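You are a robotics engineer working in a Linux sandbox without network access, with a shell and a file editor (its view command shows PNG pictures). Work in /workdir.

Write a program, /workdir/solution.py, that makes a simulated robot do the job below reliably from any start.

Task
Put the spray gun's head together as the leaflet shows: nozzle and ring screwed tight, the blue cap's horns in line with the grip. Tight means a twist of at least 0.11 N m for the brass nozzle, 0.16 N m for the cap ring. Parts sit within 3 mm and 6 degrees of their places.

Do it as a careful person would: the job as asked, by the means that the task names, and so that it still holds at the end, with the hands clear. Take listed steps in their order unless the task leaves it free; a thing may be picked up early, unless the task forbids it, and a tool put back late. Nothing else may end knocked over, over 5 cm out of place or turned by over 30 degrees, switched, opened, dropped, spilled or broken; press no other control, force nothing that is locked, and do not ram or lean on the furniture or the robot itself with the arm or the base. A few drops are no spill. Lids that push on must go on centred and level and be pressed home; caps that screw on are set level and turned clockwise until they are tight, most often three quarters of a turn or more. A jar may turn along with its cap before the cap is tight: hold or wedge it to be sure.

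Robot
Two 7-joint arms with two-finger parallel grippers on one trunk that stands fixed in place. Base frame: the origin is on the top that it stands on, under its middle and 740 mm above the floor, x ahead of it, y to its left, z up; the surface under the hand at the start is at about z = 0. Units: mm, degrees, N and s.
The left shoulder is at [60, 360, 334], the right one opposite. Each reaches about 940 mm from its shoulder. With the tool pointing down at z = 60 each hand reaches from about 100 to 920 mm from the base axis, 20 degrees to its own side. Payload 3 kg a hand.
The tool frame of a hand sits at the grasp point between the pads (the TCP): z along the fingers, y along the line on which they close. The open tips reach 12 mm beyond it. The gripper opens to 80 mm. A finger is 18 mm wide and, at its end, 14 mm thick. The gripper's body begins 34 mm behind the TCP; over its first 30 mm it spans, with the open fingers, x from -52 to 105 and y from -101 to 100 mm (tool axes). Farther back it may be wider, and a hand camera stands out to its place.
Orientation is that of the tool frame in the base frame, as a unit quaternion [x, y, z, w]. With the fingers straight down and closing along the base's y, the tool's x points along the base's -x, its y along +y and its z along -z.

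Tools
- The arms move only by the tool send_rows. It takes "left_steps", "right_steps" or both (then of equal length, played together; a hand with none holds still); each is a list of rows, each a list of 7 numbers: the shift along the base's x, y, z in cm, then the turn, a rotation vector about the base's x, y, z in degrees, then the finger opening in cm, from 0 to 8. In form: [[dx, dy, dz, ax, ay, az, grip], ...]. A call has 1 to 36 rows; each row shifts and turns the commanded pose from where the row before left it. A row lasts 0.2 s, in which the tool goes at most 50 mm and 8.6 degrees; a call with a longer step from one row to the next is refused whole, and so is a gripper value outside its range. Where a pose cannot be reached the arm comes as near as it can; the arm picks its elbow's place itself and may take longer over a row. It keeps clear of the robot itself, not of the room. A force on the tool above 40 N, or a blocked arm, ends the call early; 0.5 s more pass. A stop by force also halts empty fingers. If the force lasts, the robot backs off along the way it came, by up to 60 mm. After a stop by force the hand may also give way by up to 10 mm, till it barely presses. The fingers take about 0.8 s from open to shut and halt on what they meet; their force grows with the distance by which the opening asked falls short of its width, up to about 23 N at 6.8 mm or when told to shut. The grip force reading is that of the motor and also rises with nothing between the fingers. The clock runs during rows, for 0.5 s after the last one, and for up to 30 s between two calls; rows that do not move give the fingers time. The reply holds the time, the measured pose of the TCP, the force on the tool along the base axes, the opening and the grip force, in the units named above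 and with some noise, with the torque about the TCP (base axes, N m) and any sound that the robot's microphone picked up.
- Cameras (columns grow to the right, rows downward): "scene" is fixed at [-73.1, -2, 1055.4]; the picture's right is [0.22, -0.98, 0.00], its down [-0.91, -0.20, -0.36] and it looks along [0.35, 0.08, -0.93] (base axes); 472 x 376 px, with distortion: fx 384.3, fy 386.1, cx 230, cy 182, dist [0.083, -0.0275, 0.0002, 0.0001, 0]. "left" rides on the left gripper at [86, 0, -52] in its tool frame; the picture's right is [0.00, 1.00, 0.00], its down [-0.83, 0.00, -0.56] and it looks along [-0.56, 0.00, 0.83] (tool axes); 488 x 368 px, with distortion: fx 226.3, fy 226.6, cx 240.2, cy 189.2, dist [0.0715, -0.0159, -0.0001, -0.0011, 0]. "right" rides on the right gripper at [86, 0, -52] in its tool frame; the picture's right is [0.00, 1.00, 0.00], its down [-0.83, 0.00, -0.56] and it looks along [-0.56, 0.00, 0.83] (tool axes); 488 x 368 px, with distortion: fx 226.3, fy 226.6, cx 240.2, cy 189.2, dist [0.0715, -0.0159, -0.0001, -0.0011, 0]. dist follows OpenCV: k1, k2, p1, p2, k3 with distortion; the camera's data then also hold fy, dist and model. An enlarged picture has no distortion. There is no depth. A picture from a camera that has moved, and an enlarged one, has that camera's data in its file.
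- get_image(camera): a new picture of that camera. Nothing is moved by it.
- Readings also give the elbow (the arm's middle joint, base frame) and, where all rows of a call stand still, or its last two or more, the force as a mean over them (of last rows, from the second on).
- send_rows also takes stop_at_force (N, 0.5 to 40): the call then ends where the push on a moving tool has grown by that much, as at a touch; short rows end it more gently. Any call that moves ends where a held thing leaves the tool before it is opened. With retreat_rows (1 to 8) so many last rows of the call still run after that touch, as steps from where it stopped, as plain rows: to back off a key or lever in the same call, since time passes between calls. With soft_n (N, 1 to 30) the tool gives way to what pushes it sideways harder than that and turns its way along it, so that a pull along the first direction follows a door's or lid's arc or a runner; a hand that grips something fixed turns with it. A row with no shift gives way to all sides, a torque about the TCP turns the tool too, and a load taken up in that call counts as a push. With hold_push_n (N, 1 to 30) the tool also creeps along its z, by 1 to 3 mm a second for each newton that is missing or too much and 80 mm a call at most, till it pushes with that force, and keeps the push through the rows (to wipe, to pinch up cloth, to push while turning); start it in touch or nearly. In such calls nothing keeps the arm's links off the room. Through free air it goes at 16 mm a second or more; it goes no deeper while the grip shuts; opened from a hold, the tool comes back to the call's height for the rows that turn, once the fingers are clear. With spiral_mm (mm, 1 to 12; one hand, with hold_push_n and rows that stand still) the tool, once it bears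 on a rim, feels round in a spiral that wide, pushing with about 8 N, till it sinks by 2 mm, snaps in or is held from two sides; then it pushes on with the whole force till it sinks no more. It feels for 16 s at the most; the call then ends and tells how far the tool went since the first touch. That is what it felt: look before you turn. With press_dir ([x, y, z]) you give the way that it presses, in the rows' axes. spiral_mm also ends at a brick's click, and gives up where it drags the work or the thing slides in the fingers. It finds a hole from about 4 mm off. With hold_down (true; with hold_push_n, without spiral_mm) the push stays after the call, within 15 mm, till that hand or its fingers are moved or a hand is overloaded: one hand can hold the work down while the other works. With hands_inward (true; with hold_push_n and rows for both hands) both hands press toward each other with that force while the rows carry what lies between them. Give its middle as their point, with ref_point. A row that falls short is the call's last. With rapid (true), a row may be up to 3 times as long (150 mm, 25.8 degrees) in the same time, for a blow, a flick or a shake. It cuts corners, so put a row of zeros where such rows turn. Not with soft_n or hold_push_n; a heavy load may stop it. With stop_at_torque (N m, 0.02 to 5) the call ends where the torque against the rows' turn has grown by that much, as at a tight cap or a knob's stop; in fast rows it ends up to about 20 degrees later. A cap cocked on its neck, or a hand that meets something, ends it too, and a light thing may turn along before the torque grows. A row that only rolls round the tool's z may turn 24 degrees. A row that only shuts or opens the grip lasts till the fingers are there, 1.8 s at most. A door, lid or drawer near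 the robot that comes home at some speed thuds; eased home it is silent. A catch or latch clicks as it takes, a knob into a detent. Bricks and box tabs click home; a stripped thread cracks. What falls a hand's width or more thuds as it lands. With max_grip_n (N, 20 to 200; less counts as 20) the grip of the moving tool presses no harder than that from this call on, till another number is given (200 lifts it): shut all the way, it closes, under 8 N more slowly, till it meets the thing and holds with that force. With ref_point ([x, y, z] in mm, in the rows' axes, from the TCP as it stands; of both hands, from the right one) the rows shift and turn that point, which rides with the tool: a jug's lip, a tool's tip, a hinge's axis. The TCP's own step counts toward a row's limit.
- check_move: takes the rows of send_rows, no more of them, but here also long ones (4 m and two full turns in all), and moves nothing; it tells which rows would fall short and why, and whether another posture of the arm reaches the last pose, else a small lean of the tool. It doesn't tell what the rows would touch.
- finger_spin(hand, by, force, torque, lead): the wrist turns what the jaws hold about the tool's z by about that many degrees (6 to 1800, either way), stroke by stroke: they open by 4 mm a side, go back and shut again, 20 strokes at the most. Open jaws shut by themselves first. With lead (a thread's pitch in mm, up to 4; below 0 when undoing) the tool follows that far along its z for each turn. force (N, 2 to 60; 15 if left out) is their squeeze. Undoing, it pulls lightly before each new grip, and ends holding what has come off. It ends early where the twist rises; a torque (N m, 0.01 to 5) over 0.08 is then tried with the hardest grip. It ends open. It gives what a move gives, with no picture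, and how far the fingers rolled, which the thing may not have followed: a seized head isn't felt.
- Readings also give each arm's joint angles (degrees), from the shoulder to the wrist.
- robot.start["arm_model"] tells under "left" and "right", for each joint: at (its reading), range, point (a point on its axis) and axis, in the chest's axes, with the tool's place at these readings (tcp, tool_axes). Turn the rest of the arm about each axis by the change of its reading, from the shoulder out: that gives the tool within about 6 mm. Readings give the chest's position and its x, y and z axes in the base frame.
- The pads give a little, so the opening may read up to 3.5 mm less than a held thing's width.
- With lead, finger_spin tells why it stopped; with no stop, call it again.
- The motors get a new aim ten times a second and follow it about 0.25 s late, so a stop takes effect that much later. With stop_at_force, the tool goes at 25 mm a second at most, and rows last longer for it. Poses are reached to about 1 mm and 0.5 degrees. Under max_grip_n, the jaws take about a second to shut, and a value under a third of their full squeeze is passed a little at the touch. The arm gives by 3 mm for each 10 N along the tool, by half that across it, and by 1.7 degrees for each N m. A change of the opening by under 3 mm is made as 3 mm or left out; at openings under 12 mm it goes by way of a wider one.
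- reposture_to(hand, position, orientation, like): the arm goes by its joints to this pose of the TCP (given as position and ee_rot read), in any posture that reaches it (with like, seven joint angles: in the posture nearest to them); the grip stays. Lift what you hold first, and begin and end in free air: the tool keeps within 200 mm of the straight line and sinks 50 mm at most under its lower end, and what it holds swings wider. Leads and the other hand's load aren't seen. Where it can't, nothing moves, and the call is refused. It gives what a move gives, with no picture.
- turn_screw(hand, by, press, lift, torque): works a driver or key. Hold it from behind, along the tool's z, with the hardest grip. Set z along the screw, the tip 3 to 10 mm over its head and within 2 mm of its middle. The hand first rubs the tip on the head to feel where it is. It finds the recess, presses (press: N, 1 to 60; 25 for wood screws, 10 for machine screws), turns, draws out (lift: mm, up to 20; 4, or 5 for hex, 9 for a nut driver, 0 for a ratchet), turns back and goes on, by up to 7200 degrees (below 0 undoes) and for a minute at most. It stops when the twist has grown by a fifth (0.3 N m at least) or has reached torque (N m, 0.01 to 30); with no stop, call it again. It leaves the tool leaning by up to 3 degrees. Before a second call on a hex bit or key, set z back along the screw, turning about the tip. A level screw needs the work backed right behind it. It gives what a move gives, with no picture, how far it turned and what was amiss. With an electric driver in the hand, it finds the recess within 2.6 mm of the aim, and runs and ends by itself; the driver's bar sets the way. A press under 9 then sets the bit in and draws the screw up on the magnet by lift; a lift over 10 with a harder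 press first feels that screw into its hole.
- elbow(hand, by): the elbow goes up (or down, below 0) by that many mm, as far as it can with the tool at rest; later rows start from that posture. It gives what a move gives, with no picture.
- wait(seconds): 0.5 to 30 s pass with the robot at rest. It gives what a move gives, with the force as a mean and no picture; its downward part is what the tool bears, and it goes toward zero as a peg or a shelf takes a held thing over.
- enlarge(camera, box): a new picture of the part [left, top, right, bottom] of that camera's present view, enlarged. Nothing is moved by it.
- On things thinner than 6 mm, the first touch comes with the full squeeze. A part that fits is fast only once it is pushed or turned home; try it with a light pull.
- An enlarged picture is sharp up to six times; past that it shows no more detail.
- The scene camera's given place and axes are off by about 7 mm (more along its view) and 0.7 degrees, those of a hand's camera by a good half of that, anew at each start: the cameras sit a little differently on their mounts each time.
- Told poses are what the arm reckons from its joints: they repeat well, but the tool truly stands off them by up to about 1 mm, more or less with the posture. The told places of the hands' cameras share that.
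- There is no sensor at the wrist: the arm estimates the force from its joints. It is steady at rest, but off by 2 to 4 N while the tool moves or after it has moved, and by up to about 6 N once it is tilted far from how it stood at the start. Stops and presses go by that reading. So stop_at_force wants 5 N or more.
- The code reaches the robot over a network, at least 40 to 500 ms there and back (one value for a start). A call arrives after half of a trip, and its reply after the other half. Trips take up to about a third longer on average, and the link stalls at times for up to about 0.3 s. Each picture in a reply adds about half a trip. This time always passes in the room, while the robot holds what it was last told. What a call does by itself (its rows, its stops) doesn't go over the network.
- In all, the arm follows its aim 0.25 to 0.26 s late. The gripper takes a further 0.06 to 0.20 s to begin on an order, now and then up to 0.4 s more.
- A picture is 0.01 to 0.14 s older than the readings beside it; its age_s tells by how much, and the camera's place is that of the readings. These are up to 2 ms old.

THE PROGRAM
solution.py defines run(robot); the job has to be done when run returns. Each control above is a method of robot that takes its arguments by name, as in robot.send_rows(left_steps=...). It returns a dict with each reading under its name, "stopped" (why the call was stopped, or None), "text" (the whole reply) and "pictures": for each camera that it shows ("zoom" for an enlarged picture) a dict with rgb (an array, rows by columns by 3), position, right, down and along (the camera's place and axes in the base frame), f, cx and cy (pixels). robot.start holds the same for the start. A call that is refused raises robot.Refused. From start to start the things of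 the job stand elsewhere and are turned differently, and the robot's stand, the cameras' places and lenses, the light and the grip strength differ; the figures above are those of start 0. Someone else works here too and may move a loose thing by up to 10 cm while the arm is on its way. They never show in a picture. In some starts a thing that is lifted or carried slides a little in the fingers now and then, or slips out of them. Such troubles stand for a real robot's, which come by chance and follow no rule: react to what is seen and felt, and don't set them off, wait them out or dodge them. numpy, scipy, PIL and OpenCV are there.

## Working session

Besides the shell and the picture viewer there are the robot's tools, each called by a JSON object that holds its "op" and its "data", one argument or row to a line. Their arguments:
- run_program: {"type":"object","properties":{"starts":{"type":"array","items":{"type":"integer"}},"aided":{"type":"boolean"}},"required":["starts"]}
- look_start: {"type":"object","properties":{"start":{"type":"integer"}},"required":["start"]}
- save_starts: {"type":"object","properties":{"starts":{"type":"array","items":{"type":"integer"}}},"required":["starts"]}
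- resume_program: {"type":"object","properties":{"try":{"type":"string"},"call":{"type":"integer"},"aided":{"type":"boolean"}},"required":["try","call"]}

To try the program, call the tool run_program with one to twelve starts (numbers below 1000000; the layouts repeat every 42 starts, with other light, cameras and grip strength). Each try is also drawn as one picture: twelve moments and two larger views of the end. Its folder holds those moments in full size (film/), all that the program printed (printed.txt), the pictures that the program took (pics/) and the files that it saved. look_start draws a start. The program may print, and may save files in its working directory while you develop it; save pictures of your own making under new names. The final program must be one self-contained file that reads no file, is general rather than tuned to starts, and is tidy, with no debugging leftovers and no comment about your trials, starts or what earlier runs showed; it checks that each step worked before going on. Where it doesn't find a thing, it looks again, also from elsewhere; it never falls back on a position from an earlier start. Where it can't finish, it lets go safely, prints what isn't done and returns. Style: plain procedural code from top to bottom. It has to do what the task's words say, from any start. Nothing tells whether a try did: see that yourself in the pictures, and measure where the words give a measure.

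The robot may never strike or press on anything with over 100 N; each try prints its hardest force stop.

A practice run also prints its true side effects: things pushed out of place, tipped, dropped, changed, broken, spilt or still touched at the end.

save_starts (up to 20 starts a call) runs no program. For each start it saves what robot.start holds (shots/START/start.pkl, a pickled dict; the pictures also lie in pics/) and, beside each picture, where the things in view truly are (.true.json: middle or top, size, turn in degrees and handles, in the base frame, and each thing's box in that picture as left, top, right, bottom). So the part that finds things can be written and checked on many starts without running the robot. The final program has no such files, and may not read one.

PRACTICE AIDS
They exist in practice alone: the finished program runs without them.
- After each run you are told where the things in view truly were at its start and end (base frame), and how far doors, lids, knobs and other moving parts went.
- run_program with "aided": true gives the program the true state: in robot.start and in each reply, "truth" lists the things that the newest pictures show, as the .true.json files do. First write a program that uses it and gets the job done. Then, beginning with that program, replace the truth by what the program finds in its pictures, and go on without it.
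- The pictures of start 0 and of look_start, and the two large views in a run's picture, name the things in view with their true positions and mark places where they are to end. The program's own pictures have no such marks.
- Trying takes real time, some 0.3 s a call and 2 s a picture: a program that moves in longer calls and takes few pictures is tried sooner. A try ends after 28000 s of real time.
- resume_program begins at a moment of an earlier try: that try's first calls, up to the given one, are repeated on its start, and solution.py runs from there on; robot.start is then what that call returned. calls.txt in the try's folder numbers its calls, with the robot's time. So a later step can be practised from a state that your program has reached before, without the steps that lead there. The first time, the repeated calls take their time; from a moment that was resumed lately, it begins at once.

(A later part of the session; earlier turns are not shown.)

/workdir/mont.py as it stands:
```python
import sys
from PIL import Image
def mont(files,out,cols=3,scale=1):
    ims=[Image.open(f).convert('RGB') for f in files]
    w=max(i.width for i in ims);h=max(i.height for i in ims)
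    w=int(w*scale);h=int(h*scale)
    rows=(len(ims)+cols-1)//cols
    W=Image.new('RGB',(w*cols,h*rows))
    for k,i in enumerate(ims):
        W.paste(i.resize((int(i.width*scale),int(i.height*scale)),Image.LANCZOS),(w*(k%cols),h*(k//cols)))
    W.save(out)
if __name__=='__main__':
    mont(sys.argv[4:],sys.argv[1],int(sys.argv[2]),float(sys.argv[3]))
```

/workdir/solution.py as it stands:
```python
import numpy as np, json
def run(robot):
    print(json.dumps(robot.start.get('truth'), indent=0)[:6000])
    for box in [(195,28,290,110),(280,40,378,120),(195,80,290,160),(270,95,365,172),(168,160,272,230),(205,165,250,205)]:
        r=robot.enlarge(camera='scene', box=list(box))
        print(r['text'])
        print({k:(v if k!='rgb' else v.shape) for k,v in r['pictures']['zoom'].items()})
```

View /workdir/pics/m2.png

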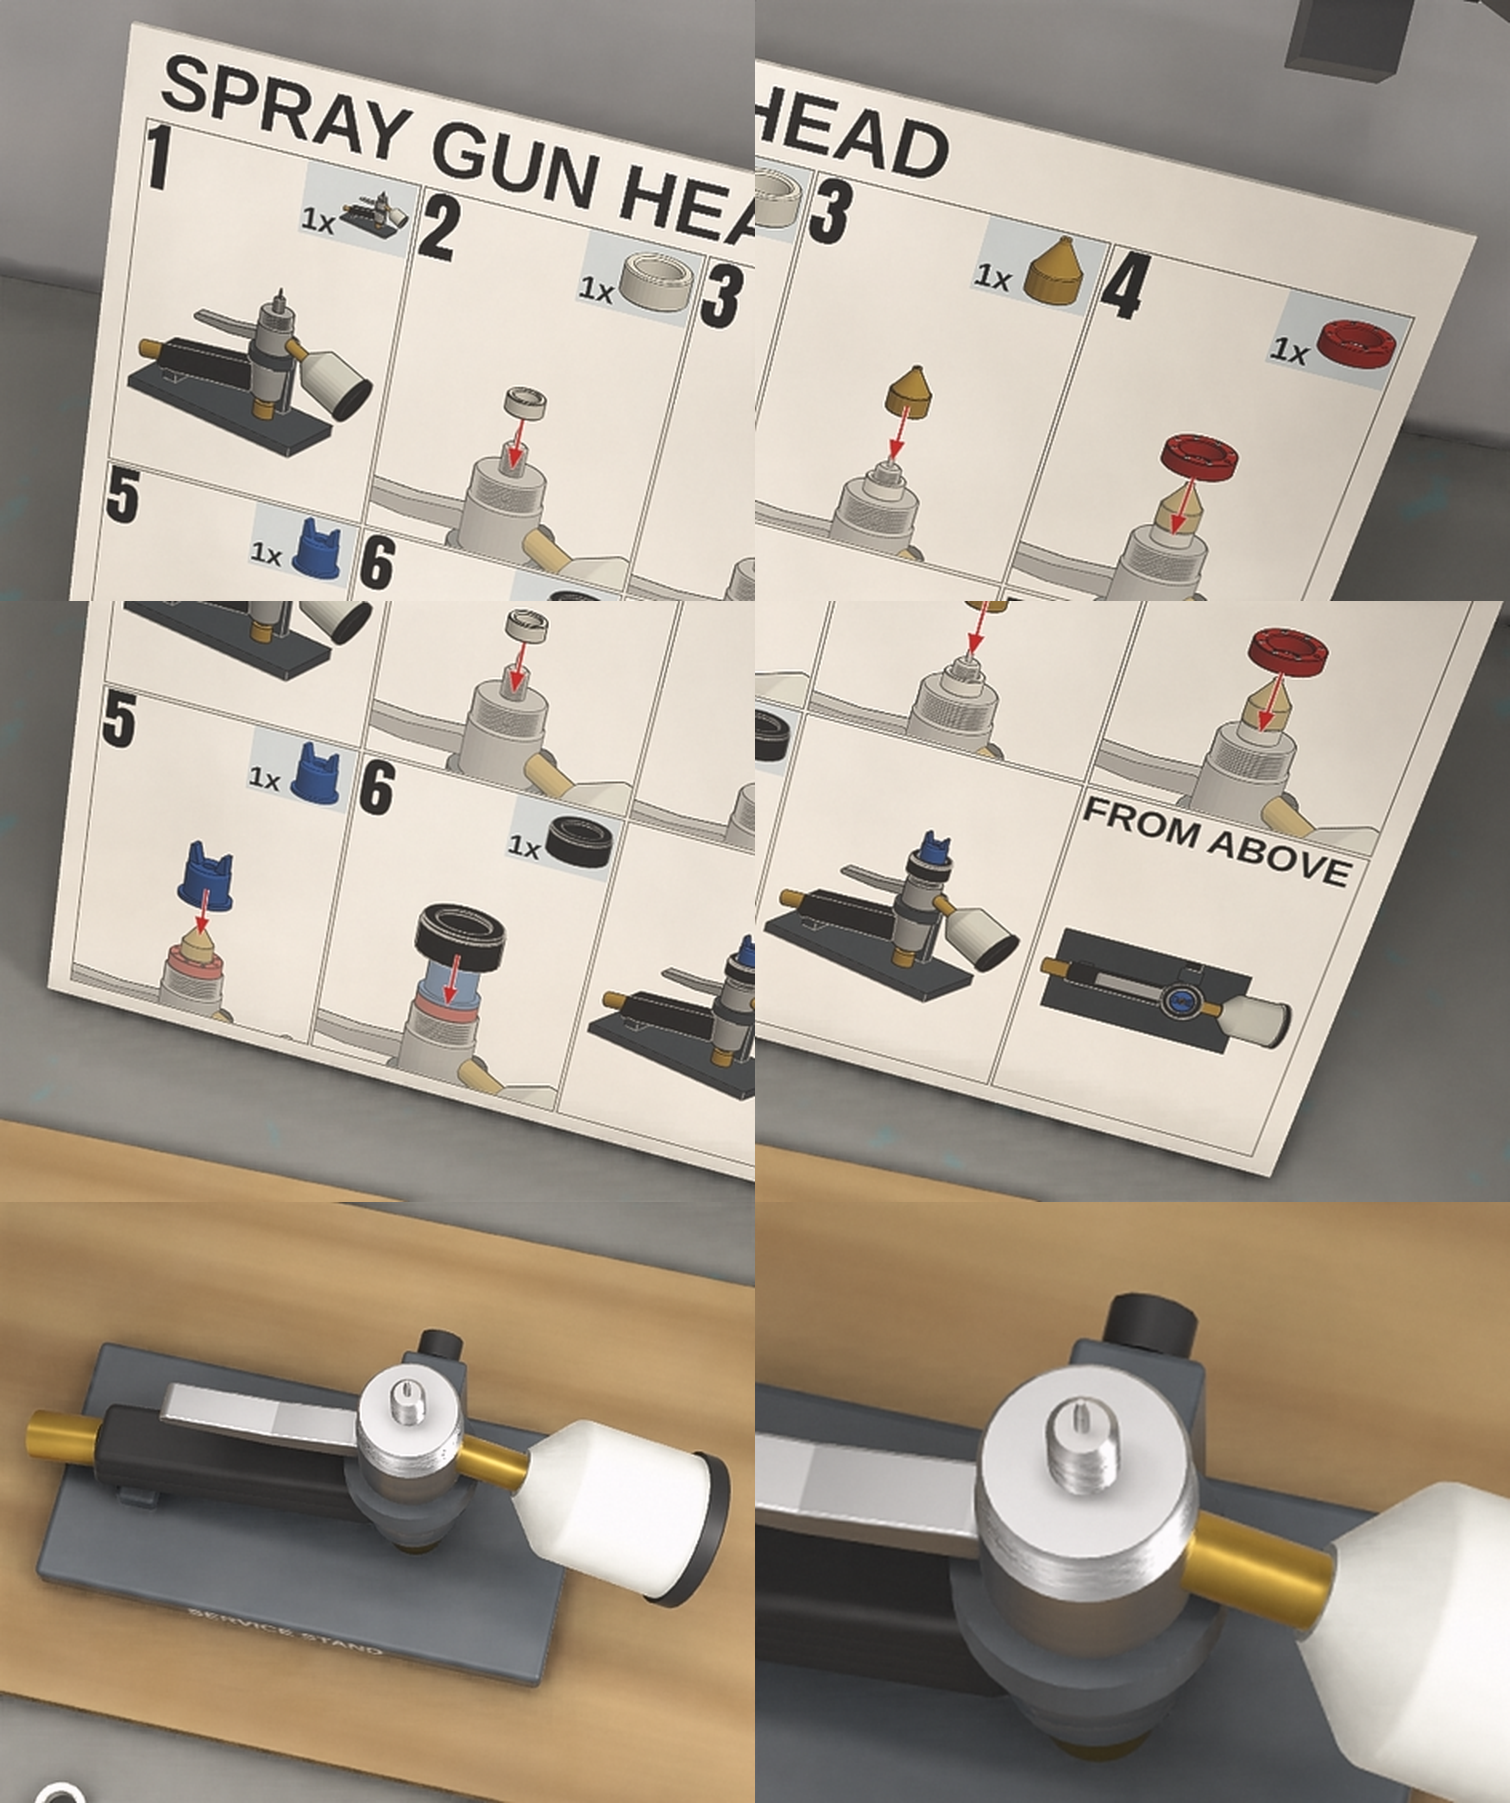

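View /workdir/runs/005_start0/film.png

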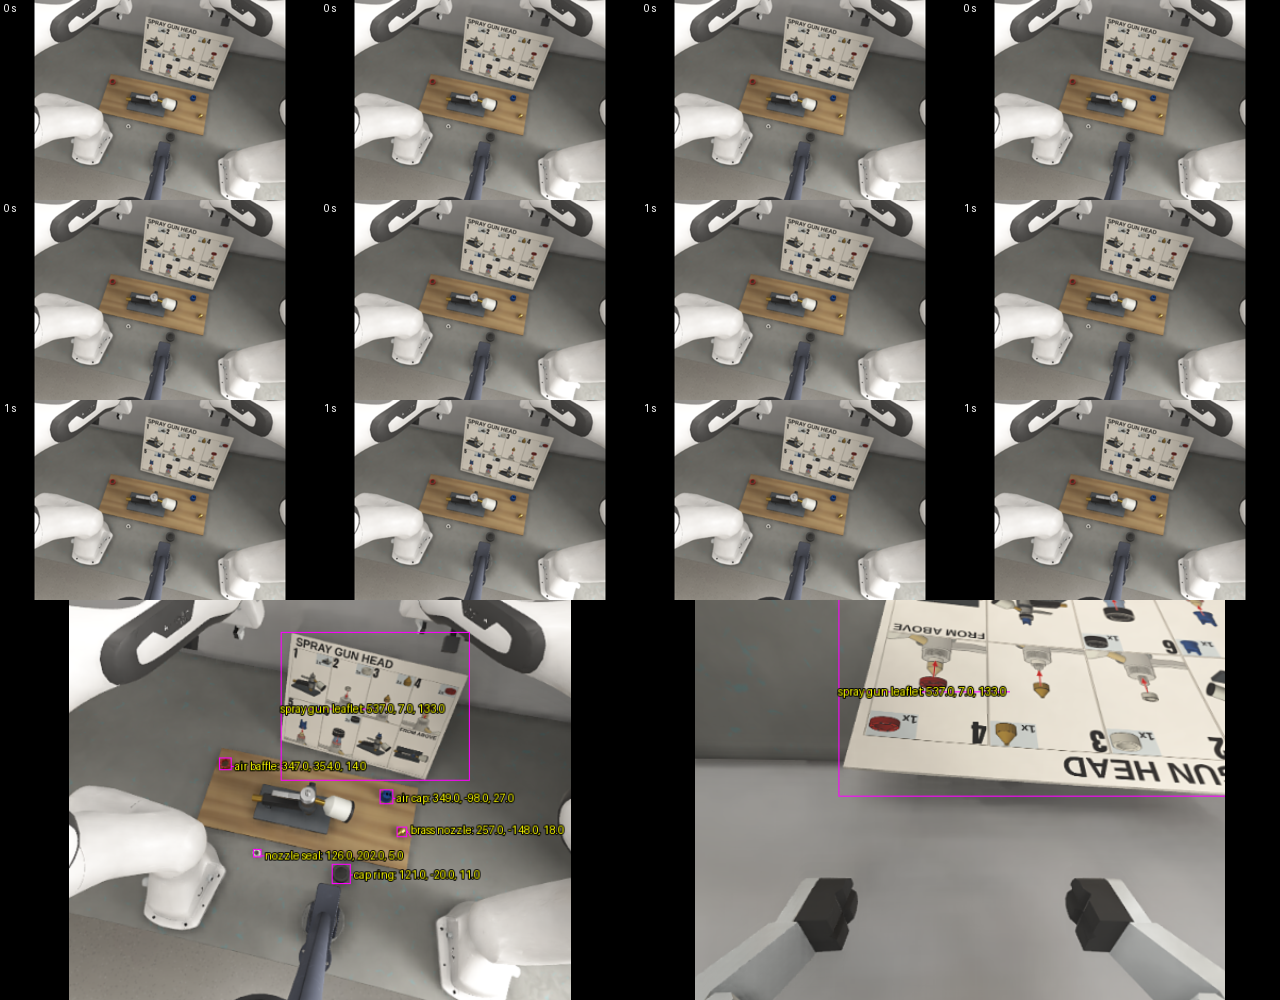

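```bash
cd /workdir; python3 - <<'E'
import json
for i in (3,24):
  for c in ('scene','left','right'):
    for t in json.load(open(f'shots/{i}/pics/000_{c}.true.json'))['things']:
        if 'gun' in t['name']: print(i,c,t)
E
cat > base0.py <<'E'
import numpy as np, json, pickle
from scipy.spatial.transform import Rotation as Rot
DOWN=np.array([[-1.,0,0],[0,1,0],[0,0,-1]])
def rz(a): return Rot.from_euler('z',a,degrees=True).as_matrix()
def ry(a): return Rot.from_euler('y',a,degrees=True).as_matrix()
def rx(a): return Rot.from_euler('x',a,degrees=True).as_matrix()
class Rig:
    def __init__(s,robot):
        s.r=robot; s.last=robot.start
        s.p={h:np.array(robot.start[h+'_position'],float) for h in ('left','right')}
        s.R={h:Rot.from_quat(robot.start[h+'_ee_rot']).as_matrix() for h in ('left','right')}
        s.g={h:robot.start[h+'_width'] for h in ('left','right')}
        s.log=[]
    def pose(s,h):
        return np.array(s.last[h+'_position'],float),Rot.from_quat(s.last[h+'_ee_rot']).as_matrix()
    def move(s,h,p,R=None,g=None,step=40,ang=8,**kw):
        p0,R0=s.pose(h)
        if R is None: R=R0
        if g is not None: s.g[h]=g
        d=np.array(p,float)-p0; w=Rot.from_matrix(R@R0.T).as_rotvec(degrees=True)
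        n=max(1,int(np.ceil(max(np.linalg.norm(d)/step,np.linalg.norm(w)/ang))))
        rows=[list(d/n/10)+list(w/n)+[min(8,s.g[h]/10)]]*n
        for i in range(0,n,36):
            s.last=s.r.send_rows(**{h+'_steps':rows[i:i+36]},**kw)
        return s.last
    def zoom(s,h,P,half,pic=None):
        if h=='scene':
            c=s.r.start['pictures']['scene']; pos,ri,do,al=c['position'],c['right'],c['down'],c['along']
        else:
            c=s.r.start['pictures'][h]
            p0,R0=np.array(s.r.start[h+'_position']),Rot.from_quat(s.r.start[h+'_ee_rot']).as_matrix()
            p,R=s.pose(h)
            pos=p+R@R0.T@(c['position']-p0); ri,do,al=[R@R0.T@c[k] for k in ('right','down','along')]
        d=np.array(P)-pos; x,y=d@ri/(d@al),d@do/(d@al); r2=x*x+y*y; k=1+c['dist'][0]*r2+c['dist'][1]*r2*r2
        u,v=c['cx']+c['f']*x*k,c['cy']+c['fy']*y*k
        hv=half*c['f']/(d@al); hu=hv*c['rgb'].shape[1]/c['rgb'].shape[0]
        r=s.r.enlarge(camera=h,box=[int(u-hu),int(v-hv),int(u+hu),int(v+hv)])
        return r['pictures']['zoom']
E
cat base0.py > solution.py; cat >> solution.py <<'E'
def run(robot):
    g=Rig(robot)
    T={t['name']:t for t in robot.start['truth']}
    r=g.move('right',[260,20,330],DOWN)
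    print(r['text'],r.keys(),r.get('pictures',{}).keys()); print(r.get('truth'))
    r=g.move('right',[260,25,230],DOWN)
    print(r['text'])
    r=robot.get_image(camera='right'); print(r.keys(),r['text']); print(r.get('truth'))
    g.zoom('right',[260,25,160],25)
    g.move('right',[260,25,230],rz(90)@DOWN)
    g.zoom('right',[260,25,160],25)
    g.move('right',[260,-60,260],rz(45)@DOWN)
    for n,yaw in (('air cap',0),('air cap',90),('brass nozzle',0),('brass nozzle',90)):
        c=np.array(T[n]['centre'])
        g.move('right',[c[0],c[1]-20,250],rz(yaw)@DOWN)
        g.move('right',[c[0],c[1],c[2]+65],rz(yaw)@DOWN)
        g.zoom('right',c,26)
        g.move('right',[c[0],c[1]-20,250],rz(yaw)@DOWN)
    c=np.array(T['cap ring']['centre'])
    g.move('right',[c[0],c[1]-20,250],rz(90)@DOWN)
    r=g.move('right',[c[0],c[1],c[2]+75],rz(90)@DOWN); print(r['text'])
    g.zoom('right',c,30)
    g.move('right',[300,-250,300],DOWN)
    for n,yaw in (('air baffle',0),('nozzle seal',-90)):
        c=np.array(T[n]['centre'])
        g.move('left',[c[0],c[1]+20,250],rz(yaw)@DOWN)
        r=g.move('left',[c[0],c[1],c[2]+65],rz(yaw)@DOWN); print(r['text'])
        g.zoom('left',c,22)
        g.move('left',[c[0],c[1]+20,250],rz(yaw)@DOWN)
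E
```

```text
3 scene {'name': 'spray gun leaflet', 'centre': [529.0, 87.0, 133.0], 'size': [420.0, 193.0, 265.0], 'yaw': -87.0, 'tilt': 0, 'foot_top_z': [0.0, 265.0], 'box': [158, 68, 277, 147]}
3 scene {'name': 'spray gun', 'centre': [260.0, 63.0, 93.0], 'size': [267.0, 100.0, 167.0], 'yaw': -90.0, 'tilt': 0, 'foot_top_z': [9.0, 176.0], 'box': [186, 161, 256, 196]}
3 scene {'name': 'spray gun work board', 'centre': [280.0, 50.0, 5.0], 'size': [560.0, 230.0, 9.0], 'yaw': -90.0, 'tilt': 0, 'foot_top_z': [0.0, 9.0], 'box': [150, 150, 294, 211]}
3 left {'name': 'spray gun leaflet', 'centre': [529.0, 87.0, 133.0], 'size': [420.0, 193.0, 265.0], 'yaw': -87.0, 'tilt': 0, 'foot_top_z': [0.0, 265.0], 'box': [-17, 50, 336, 261]}
3 left {'name': 'spray gun', 'centre': [260.0, 63.0, 93.0], 'size': [267.0, 100.0, 167.0], 'yaw': -90.0, 'tilt': 0, 'foot_top_z': [9.0, 176.0]}
3 left {'name': 'spray gun work board', 'centre': [280.0, 50.0, 5.0], 'size': [560.0, 230.0, 9.0], 'yaw': -90.0, 'tilt': 0, 'foot_top_z': [0.0, 9.0], 'box': [-19, -8, 332, 37]}
3 right {'name': 'spray gun leaflet', 'centre': [529.0, 87.0, 133.0], 'size': [420.0, 193.0, 265.0], 'yaw': -87.0, 'tilt': 0, 'foot_top_z': [0.0, 265.0], 'box': [290, -1, 497, 180]}
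3 right {'name': 'spray gun', 'centre': [260.0, 63.0, 93.0], 'size': [267.0, 100.0, 167.0], 'yaw': -90.0, 'tilt': 0, 'foot_top_z': [9.0, 176.0]}
3 right {'name': 'spray gun work board', 'centre': [280.0, 50.0, 5.0], 'size': [560.0, 230.0, 9.0], 'yaw': -90.0, 'tilt': 0, 'foot_top_z': [0.0, 9.0]}
24 scene {'name': 'spray gun', 'centre': [260.0, -337.0, 93.0], 'size': [267.0, 100.0, 167.0], 'yaw': -90.0, 'tilt': 0, 'foot_top_z': [9.0, 176.0], 'box': [189, 145, 268, 235]}
24 scene {'name': 'spray gun leaflet', 'centre': [561.0, -347.0, 133.0], 'size': [420.0, 193.0, 265.0], 'yaw': -89.0, 'tilt': 0, 'foot_top_z': [0.0, 265.0], 'box': [84, 30, 228, 203]}
24 scene {'name': 'spray gun work board', 'centre': [280.0, -350.0, 5.0], 'size': [560.0, 230.0, 9.0], 'yaw': -90.0, 'tilt': 0, 'foot_top_z': [0.0, 9.0], 'box': [128, 118, 291, 286]}
24 left {'name': 'spray gun', 'centre': [260.0, -337.0, 93.0], 'size': [267.0, 100.0, 167.0], 'yaw': -90.0, 'tilt': 0, 'foot_top_z': [9.0, 176.0]}
24 left {'name': 'spray gun leaflet', 'centre': [561.0, -347.0, 133.0], 'size': [420.0, 193.0, 265.0], 'yaw': -89.0, 'tilt': 0, 'foot_top_z': [0.0, 265.0], 'box': [-17, 66, 200, 261]}
24 left {'name': 'spray gun work board', 'centre': [280.0, -350.0, 5.0], 'size': [560.0, 230.0, 9.0], 'yaw': -90.0, 'tilt': 0, 'foot_top_z': [0.0, 9.0], 'box': [-19, -8, 224, 24]}
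24 right {'name': 'spray gun', 'centre': [260.0, -337.0, 93.0], 'size': [267.0, 100.0, 167.0], 'yaw': -90.0, 'tilt': 0, 'foot_top_z': [9.0, 176.0], 'box': [155, -5, 406, 68]}
24 right {'name': 'spray gun leaflet', 'centre': [561.0, -347.0, 133.0], 'size': [420.0, 193.0, 265.0], 'yaw': -89.0, 'tilt': 0, 'foot_top_z': [0.0, 265.0], 'box': [108, 153, 443, 362]}
24 right {'name': 'spray gun work board', 'centre': [280.0, -350.0, 5.0], 'size': [560.0, 230.0, 9.0], 'yaw': -90.0, 'tilt': 0, 'foot_top_z': [0.0, 9.0], 'box': [47, -8, 497, 117]}
```

{"op": "run_program", "data": {
  "starts": [0],
  "aided": true
}}

```text
start 0: the program crashed; ended at 50 s after 34 calls; force stops 0; side effects: none; picture: runs/006_start0/film.png
truly, at the start (base frame, mm): nozzle seal middle [126.0, 202.0, 5.0], turned 111.0 degrees; air baffle middle [347.0, 354.0, 14.0], turned -132.0 degrees; air cap middle [349.0, -98.0, 27.0], turned -94.0 degrees; brass nozzle middle [257.0, -148.0, 18.0], turned -125.0 degrees; cap ring middle [121.0, -20.0, 11.0], turned 41.0 degrees; spray gun leaflet middle [537.0, 7.0, 133.0], turned -94.0 degrees
truly, at the end (base frame, mm): nozzle seal middle [126.0, 202.0, 5.0], turned 111.0 degrees; air baffle middle [347.0, 354.0, 14.0], turned -132.0 degrees; air cap middle [349.0, -98.0, 27.0], turned -94.0 degrees; brass nozzle middle [257.0, -148.0, 18.0], turned -125.0 degrees; cap ring middle [121.0, -20.0, 11.0], turned 41.0 degrees; spray gun middle [260.0, 113.0, 93.0], turned -90.0 degrees; spray gun work board middle [280.0, 100.0, 5.0], turned -90.0 degrees; spray gun leaflet middle [537.0, 7.0, 133.0], turned -94.0 degrees
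 the tool's z of: [120.0, -240.0]
chest position: [0.3, 0.1, 334.0]
chest axes: [[1.0, 0.0001, 0.0], [-0.0001, 1.0, 0.0], [0.0, 0.0, 1.0]]
t: 45.9
left_position: [347.4, 353.9, 79.3]
left_ee_rot: [0.001, 1.0, 0.0, 0.0]
left_contact_force: [0.5, 0.2, 0.8]
left_wrist_torque: [0.03, -0.02, -0.06]
left_width: 80.2
left_finger_force: 0.0
left_joint angles: [53.7, -5.7, -62.2, 174.0, -30.1, 10.0, 21.3]
left_elbow: [123.0, 397.0, 652.2]
right_position: [301.5, -250.0, 299.9]
right_ee_rot: [0.003, 1.0, 0.0, 0.001]
right_contact_force: [-1.3, 2.0, -0.7]
right_wrist_torque: [-0.09, 0.01, -0.06]
right_width: 80.2
right_finger_force: 0.1
right_joint angles: [-12.4, -64.0, 34.9, 165.9, 32.0, 75.6, -3.8]
right_elbow: [-177.9, -259.0, 533.0]
left joints allow a turn about the tool's z of: [50.0, -90.0]
chest position: [0.2, 0.1, 334.0]
chest axes: [[1.0, -0.0001, 0.0], [0.0001, 1.0, 0.0], [0.0, 0.0, 1.0]]
t: 50.1
left_position: [291.1, 335.0, 249.9]
left_ee_rot: [0.196, 0.981, 0.001, -0.001]
left_contact_force: [-0.1, 0.6, 1.0]
left_wrist_torque: [-0.05, 0.01, 0.05]
left_width: 80.2
left_finger_force: 0.0
left_joint angles: [51.6, -81.5, -50.0, 173.7, -49.5, 85.7, 24.2]
left_elbow: [-80.0, 637.8, 432.9]
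left hand out of reach, approached as far as the arm can: row 1 (row 1: the arm would meet the robot's body; short by 31.0 mm and 7.0 degrees)
right_position: [301.5, -249.7, 299.8]
right_ee_rot: [0.003, 1.0, 0.0, 0.001]
right_contact_force: [-0.2, 1.3, -0.9]
right_wrist_torque: [-0.07, -0.04, 0.05]
right_width: 80.2
right_finger_force: 0.0
right_joint angles: [-12.3, -63.9, 34.9, 165.9, 32.0, 75.6, -3.8]
right_elbow: [-178.0, -260.2, 533.8]
left joints allow a turn about the tool's z of: [0.0, -90.0]
chest position: [0.2, 0.1, 334.0]
chest axes: [[1.0, 0.0, 0.0], [0.0, 1.0, 0.0], [0.0, 0.0, 1.0]]
Traceback (most recent call last):
  File "solution.py", line 66, in run
    g.zoom('left',c,22)
    ~~~~~~^^^^^^^^^^^^^
  File "solution.py", line 37, in zoom
    r=s.r.enlarge(camera=h,box=[int(u-hu),int(v-hv),int(u+hu),int(v+hv)])
Refused: -13 is not a number from 0 to 368
```

```bash
cd /workdir; cat runs/006_start0/printed.txt | cut -c1-900 | head -90; ls runs/006_start0/pics; python3 mont.py pics/m2.png 4 1 runs/006_start0/pics/0[0-9][1-9]*.png runs/006_start0/pics/0[1-9]0*.png
```

```text
t: 2.4
left_position: [447.4, 313.9, 427.2]
left_ee_rot: [0.001, 1.0, 0.0, 0.0]
left_contact_force: [0.1, 0.2, -0.1]
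left_wrist_torque: [-0.02, 0.01, -0.02]
left_width: 80.2
left_finger_force: 0.0
left_joint angles: [6.4, -30.7, 0.3, 134.8, 0.2, 75.9, 6.6]
left_elbow: [-30.0, 369.9, 648.2]
right_position: [259.7, 19.8, 329.6]
right_ee_rot: [0.001, 1.0, -0.001, 0.002]
right_contact_force: [1.2, 0.4, 0.4]
right_wrist_torque: [-0.04, 0.13, 0.02]
right_width: 80.2
right_finger_force: 0.1
right_joint angles: [35.6, -22.5, 25.1, 140.4, 10.5, 60.5, 53.9]
right_elbow: [-2.0, -362.1, 655.0]
right joints allow a turn about the tool's z of: [100.0, -280.0]
chest position: [0.2, 0.1, 334.0]
chest axes: [[1.0, 0.0, 0.0], [0.0, 1.0, 0.0], [0.0, 0.0, 1.0]] dict_keys(['stopped', 'text', 't', 'left_position', 'left_ee_rot', 'left_contact_force', 'left_wrist_torque', 'left_width', 'left_finger_force', 'left_joint angles', 'left_elbow', 'right_position', 'right_ee_rot', 'right_contact_force', 'right_wrist_torque', 'right_width', 'right_finger_force', 'right_joint angles', 'right_elbow', "right joints allow a turn about the tool's z of", 'chest position', 'chest axes', 'truth', 'pictures']) dict_keys([])
[{'name': 'nozzle seal', 'centre': [126.0, 202.0, 5.0], 'size': [19.0, 18.0, 9.0], 'yaw': 111.0, 'tilt': 0, 'foot_top_z': [0.0, 9.0]}, {'name': 'air baffle', 'centre': [347.0, 354.0, 14.0], 'size': [33.0, 31.0, 9.0], 'yaw': -132.0, 'tilt': 0, 'foot_top_z': [9.0, 18.0]}, {'name': 'air cap', 'centre': [349.0, -98.0, 27.0], 'size': [33.0, 31.0, 36.0], 'yaw': -94.0, 'tilt': 0, 'foot_top_z': [9.0, 45.0]}, {'name': 'brass nozzle', 'centre': [257.0, -148.0, 18.0], 'size': [20.0, 19.0, 24.0], 'yaw': -125.0, 'tilt': 90, 'foot_top_z': [9.0, 28.0]}, {'name': 'cap ring', 'centre': [121.0, -20.0, 11.0], 'size': [45.0, 43.0, 21.0], 'yaw': 41.0, 'tilt': 0, 'foot_top_z': [0.0, 21.0]}, {'name': 'spray gun', 'centre': [260.0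, 113.0, 93.0], 'size': [267.0, 100.0, 167.0], 'yaw': -90.0, 'tilt': 0, 'foot_top_z': [9.0, 176.0]}, {'name': 'spray gun work board', 'centre': [280.0, 100.0, 5.0], 'size': [560.0, 230
t: 3.7
left_position: [447.4, 313.9, 427.2]
left_ee_rot: [0.001, 1.0, 0.0, 0.0]
left_contact_force: [0.2, 0.2, 0.2]
left_wrist_torque: [-0.06, 0.04, -0.02]
left_width: 80.2
left_finger_force: 0.1
left_joint angles: [6.4, -30.7, 0.3, 134.8, 0.2, 75.9, 6.6]
left_elbow: [-30.0, 369.9, 648.2]
right_position: [259.8, 24.7, 230.1]
right_ee_rot: [0.0, 1.0, -0.001, -0.001]
right_contact_force: [1.1, 0.3, 0.1]
right_wrist_torque: [0.09, 0.15, -0.1]
right_width: 80.2
right_finger_force: 0.2
right_joint angles: [34.3, -12.2, 28.6, 147.3, 8.4, 43.9, 56.3]
right_elbow: [40.9, -325.1, 658.0]
right joints allow a turn about the tool's z of: [100.0, -270.0]
chest position: [0.2, 0.1, 334.0]
chest axes: [[1.0, 0.0, 0.0], [0.0, 1.0, 0.0], [0.0, 0.0, 1.0]]
dict_keys(['stopped', 'text', 'taken', 'truth', 'pictures']) taken
[{'name': 'nozzle seal', 'centre': [126.0, 202.0, 5.0], 'size': [19.0, 18.0, 9.0], 'yaw': 111.0, 'tilt': 0, 'foot_top_z': [0.0, 9.0]}, {'name': 'air baffle', 'centre': [347.0, 354.0, 14.0], 'size': [33.0, 31.0, 9.0], 'yaw': -132.0, 'tilt': 0, 'foot_top_z': [9.0, 18.0]}, {'name': 'air cap', 'centre': [349.0, -98.0, 27.0], 'size': [33.0, 31.0, 36.0], 'yaw': -94.0, 'tilt': 0, 'foot_top_z': [9.0, 45.0]}, {'name': 'brass nozzle', 'centre': [257.0, -148.0, 18.0], 'size': [20.0, 19.0, 24.0], 'yaw': -125.0, 'tilt': 90, 'foot_top_z': [9.0, 28.0]}, {'name': 'cap ring', 'centre': [121.0, -20.0, 11.0], 'size': [45.0, 43.0, 21.0], 'yaw': 41.0, 'tilt': 0, 'foot_top_z': [0.0, 21.0]}, {'name': 'spray gun', 'centre': [260.0, 113.0, 93.0], 'size': [267.0, 100.0, 167.0], 'yaw': -90.0, 'tilt': 0, 'foot_top_z':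 [9.0, 176.0]}, {'name': 'spray gun work board', 'centre': [280.0, 100.0, 5.0], 'size': [560.0, 230
t: 38.6
left_position: [447.4, 314.0, 427.2]
left_ee_rot: [0.0, 1.0, 0.0, 0.0]
left_contact_force: [-0.4, 2.0, 0.1]
left_wrist_torque: [-0.21, -0.12, -0.04]
left_width: 80.2
left_finger_force: 0.1
left_joint angles: [6.4, -30.7, 0.3, 134.9, 0.2, 75.8, 6.6]
left_elbow: [-30.0, 369.9, 648.2]
right_position: [120.5, -19.4, 86.0]
right_ee_rot: [0.707, -0.707, -0.001, 0.0]
right_contact_force: [-0.9, -1.0, 0.7]
right_wrist_torque: [0.08, 0.03, -0.14]
right_width: 80.2
right_finger_force: 0.0
right_joint angles: [38.2, 1.7, 40.4, 165.5, -4.6, 13.2, -6.9]
right_elbow: [83.8, -273.1, 648.0]
right joints allow a turn about the tool's z of: [120.0, -240.0]
chest position: [0.3, 0.1, 334.0]
chest axes: [[1.0, 0.0001, 0.0], [-0.0001, 1.0, 0.0], [0.0, 0.0, 1.0]]
t: 45.9
left_position: [347.4, 353.9, 79.3]
left_ee_rot: [0.001, 1.0, 0.0, 0.0]
left_contact_force: [0.5, 0.2, 0.8]
left_wrist_torque: [0.03, -0.02, -0.06]
left_width: 80.2
left_finger_force: 0.0
left_joint angles: [53.7, -5.7, -62.2, 174.0, -30.1, 10.0, 21.3]
left_elbow: [123.0, 397.0, 652.2]
right_position: [301.5, -250.0, 299.9]
right_ee_rot: [0.003, 1.0, 0.0, 0.001]
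right_contact_force: [-1.3, 2.0, -0.7]
right_wrist_torque: [-0.09, 0.01, -0.06]
right_width: 80.2
right_finger_force: 0.1
right_joint angles: [-12.4, -64.0, 34.9, 165.9, 32.0, 75.6, -3.8]
right_elbow: [-177.9, -259.0, 533.0]
left joints allow a turn about the tool's z of: [50.0, -90.0]
chest position: [0.2, 0.1, 334.0]
chest axes: [[1.0, -0.0001, 0.0], [0.0001, 1.0, 0.0], [0.0, 0.0, 1.0]]
t: 50.1
left_position: [291.1, 335.0, 249.9]
left_ee_rot: [0.196, 0.981, 0.001, -0.001]
left_contact_force: [-0.1, 0.6, 1.0]
left_wrist_torque: [-0.05, 0.01, 0.05]
left_width: 80.2
left_finger_force: 0.0
000_left.json
000_left.png
000_right.json
000_right.png
000_scene.json
000_scene.png
003_right.json
003_right.png
004_zoom.json
004_zoom.png
007_zoom.json
007_zoom.png
012_zoom.json
012_zoom.png
017_zoom.json
017_zoom.png
022_zoom.json
022_zoom.png
027_zoom.json
027_zoom.png
032_zoom.json
032_zoom.png
037_zoom.json
037_zoom.pngTraceback (most recent call last):
  File "/workdir/mont.py", line 13, in <module>
    mont(sys.argv[4:],sys.argv[1],int(sys.argv[2]),float(sys.argv[3]))
    ~~~~^^^^^^^^^^^^^^^^^^^^^^^^^^^^^^^^^^^^^^^^^^^^^^^^^^^^^^^^^^^^^^
  File "/workdir/mont.py", line 4, in mont
    ims=[Image.open(f).convert('RGB') for f in files]
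         ~~~~~~~~~~^^^
    fp = builtins.open(filename, "rb")
FileNotFoundError: [Errno 2] No such file or directory: 'runs/006_start0/pics/0[1-9]0*.png'
```

View /workdir/pics/m2.png

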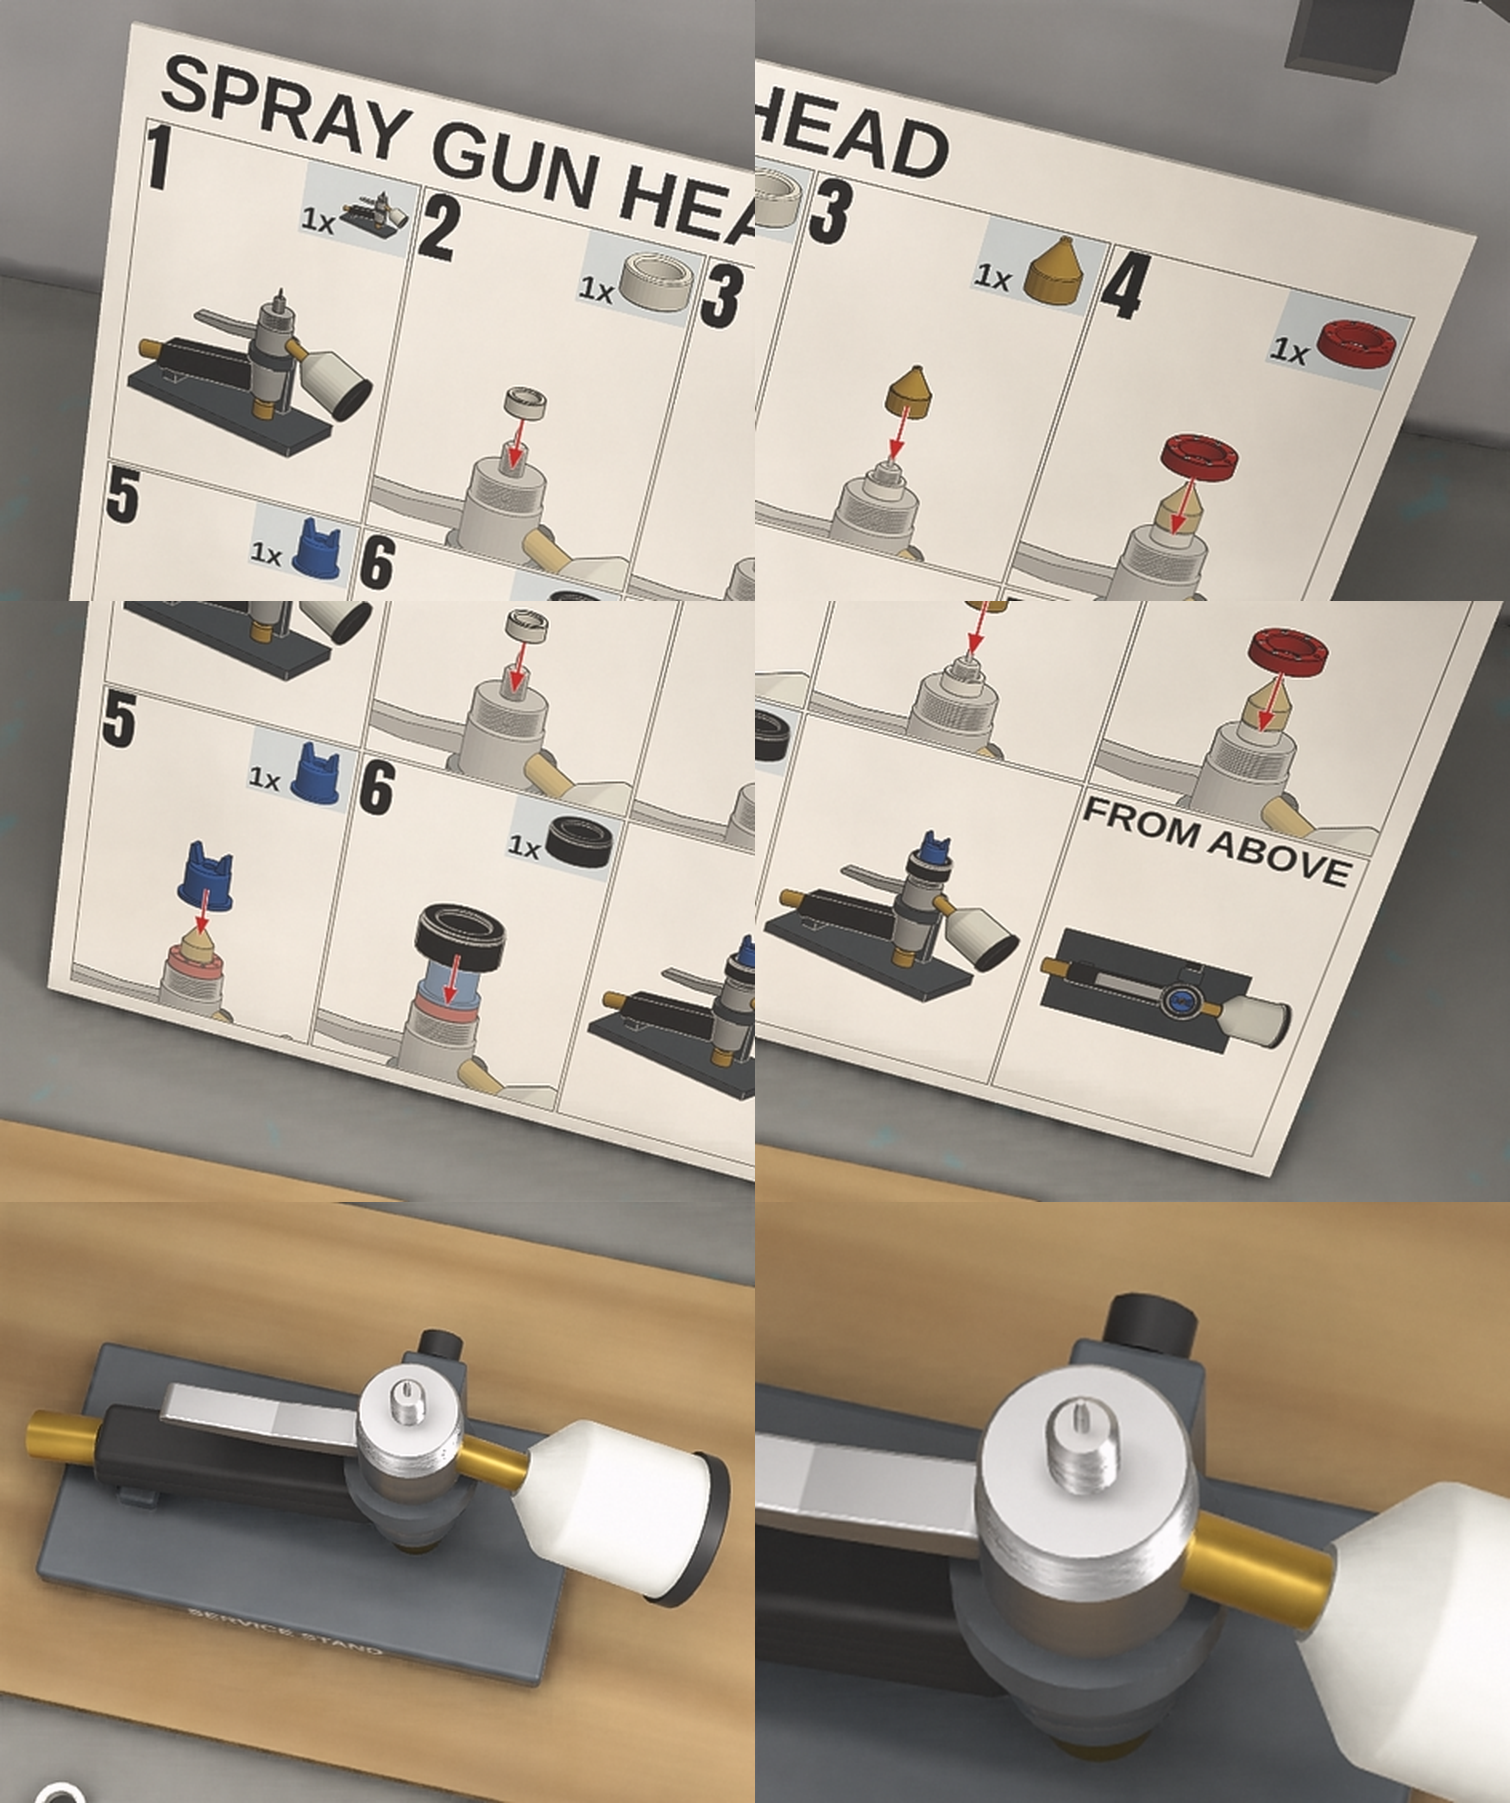

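View /workdir/runs/006_start0/film.png

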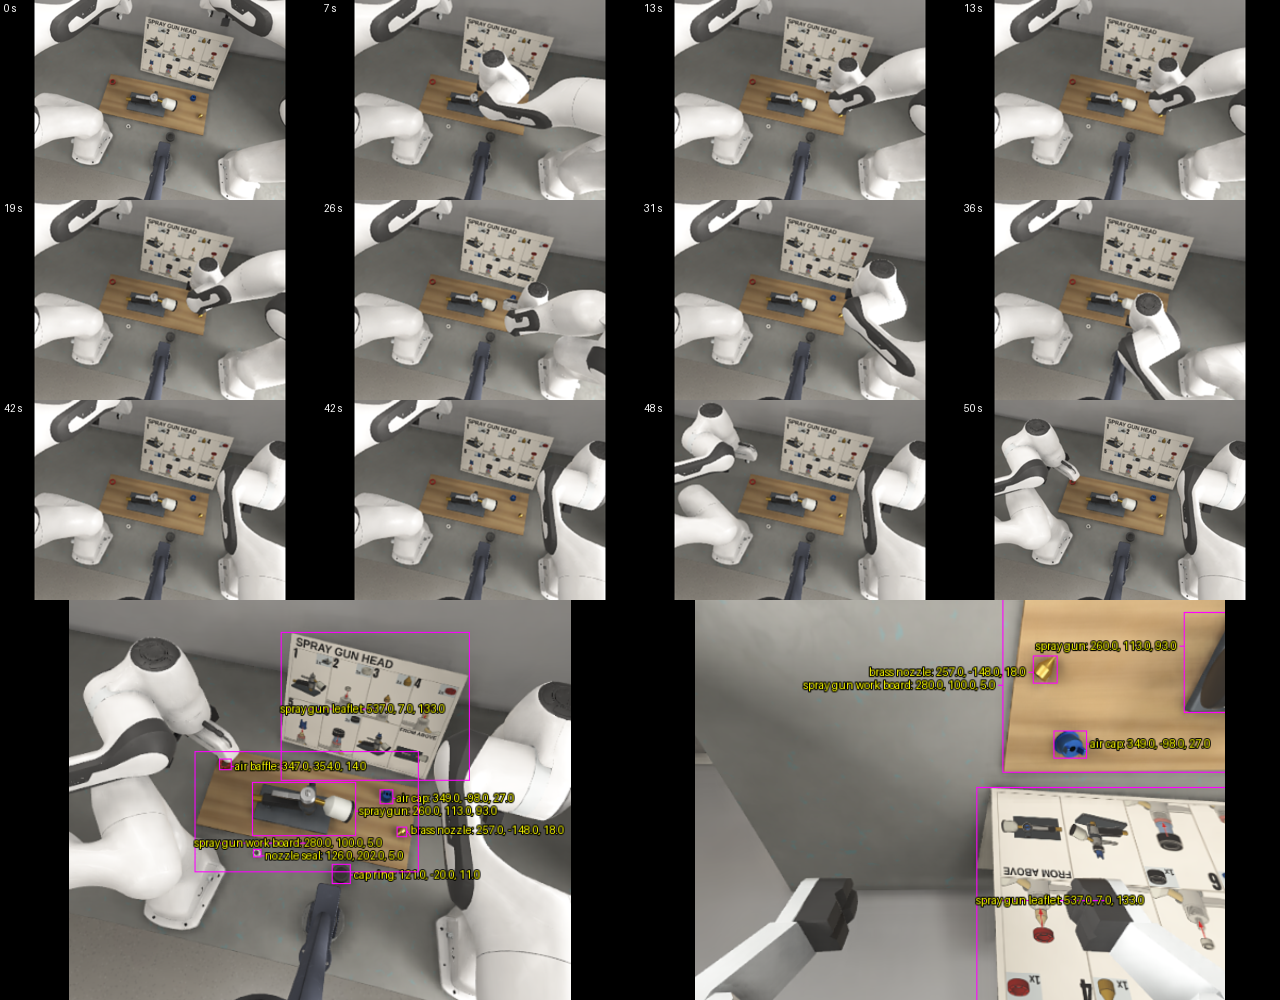

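```bash
cd /workdir; python3 mont.py pics/m3.png 3 1 runs/006_start0/pics/003_right.png runs/006_start0/pics/*zoom.png
```

```text
(no output)
```

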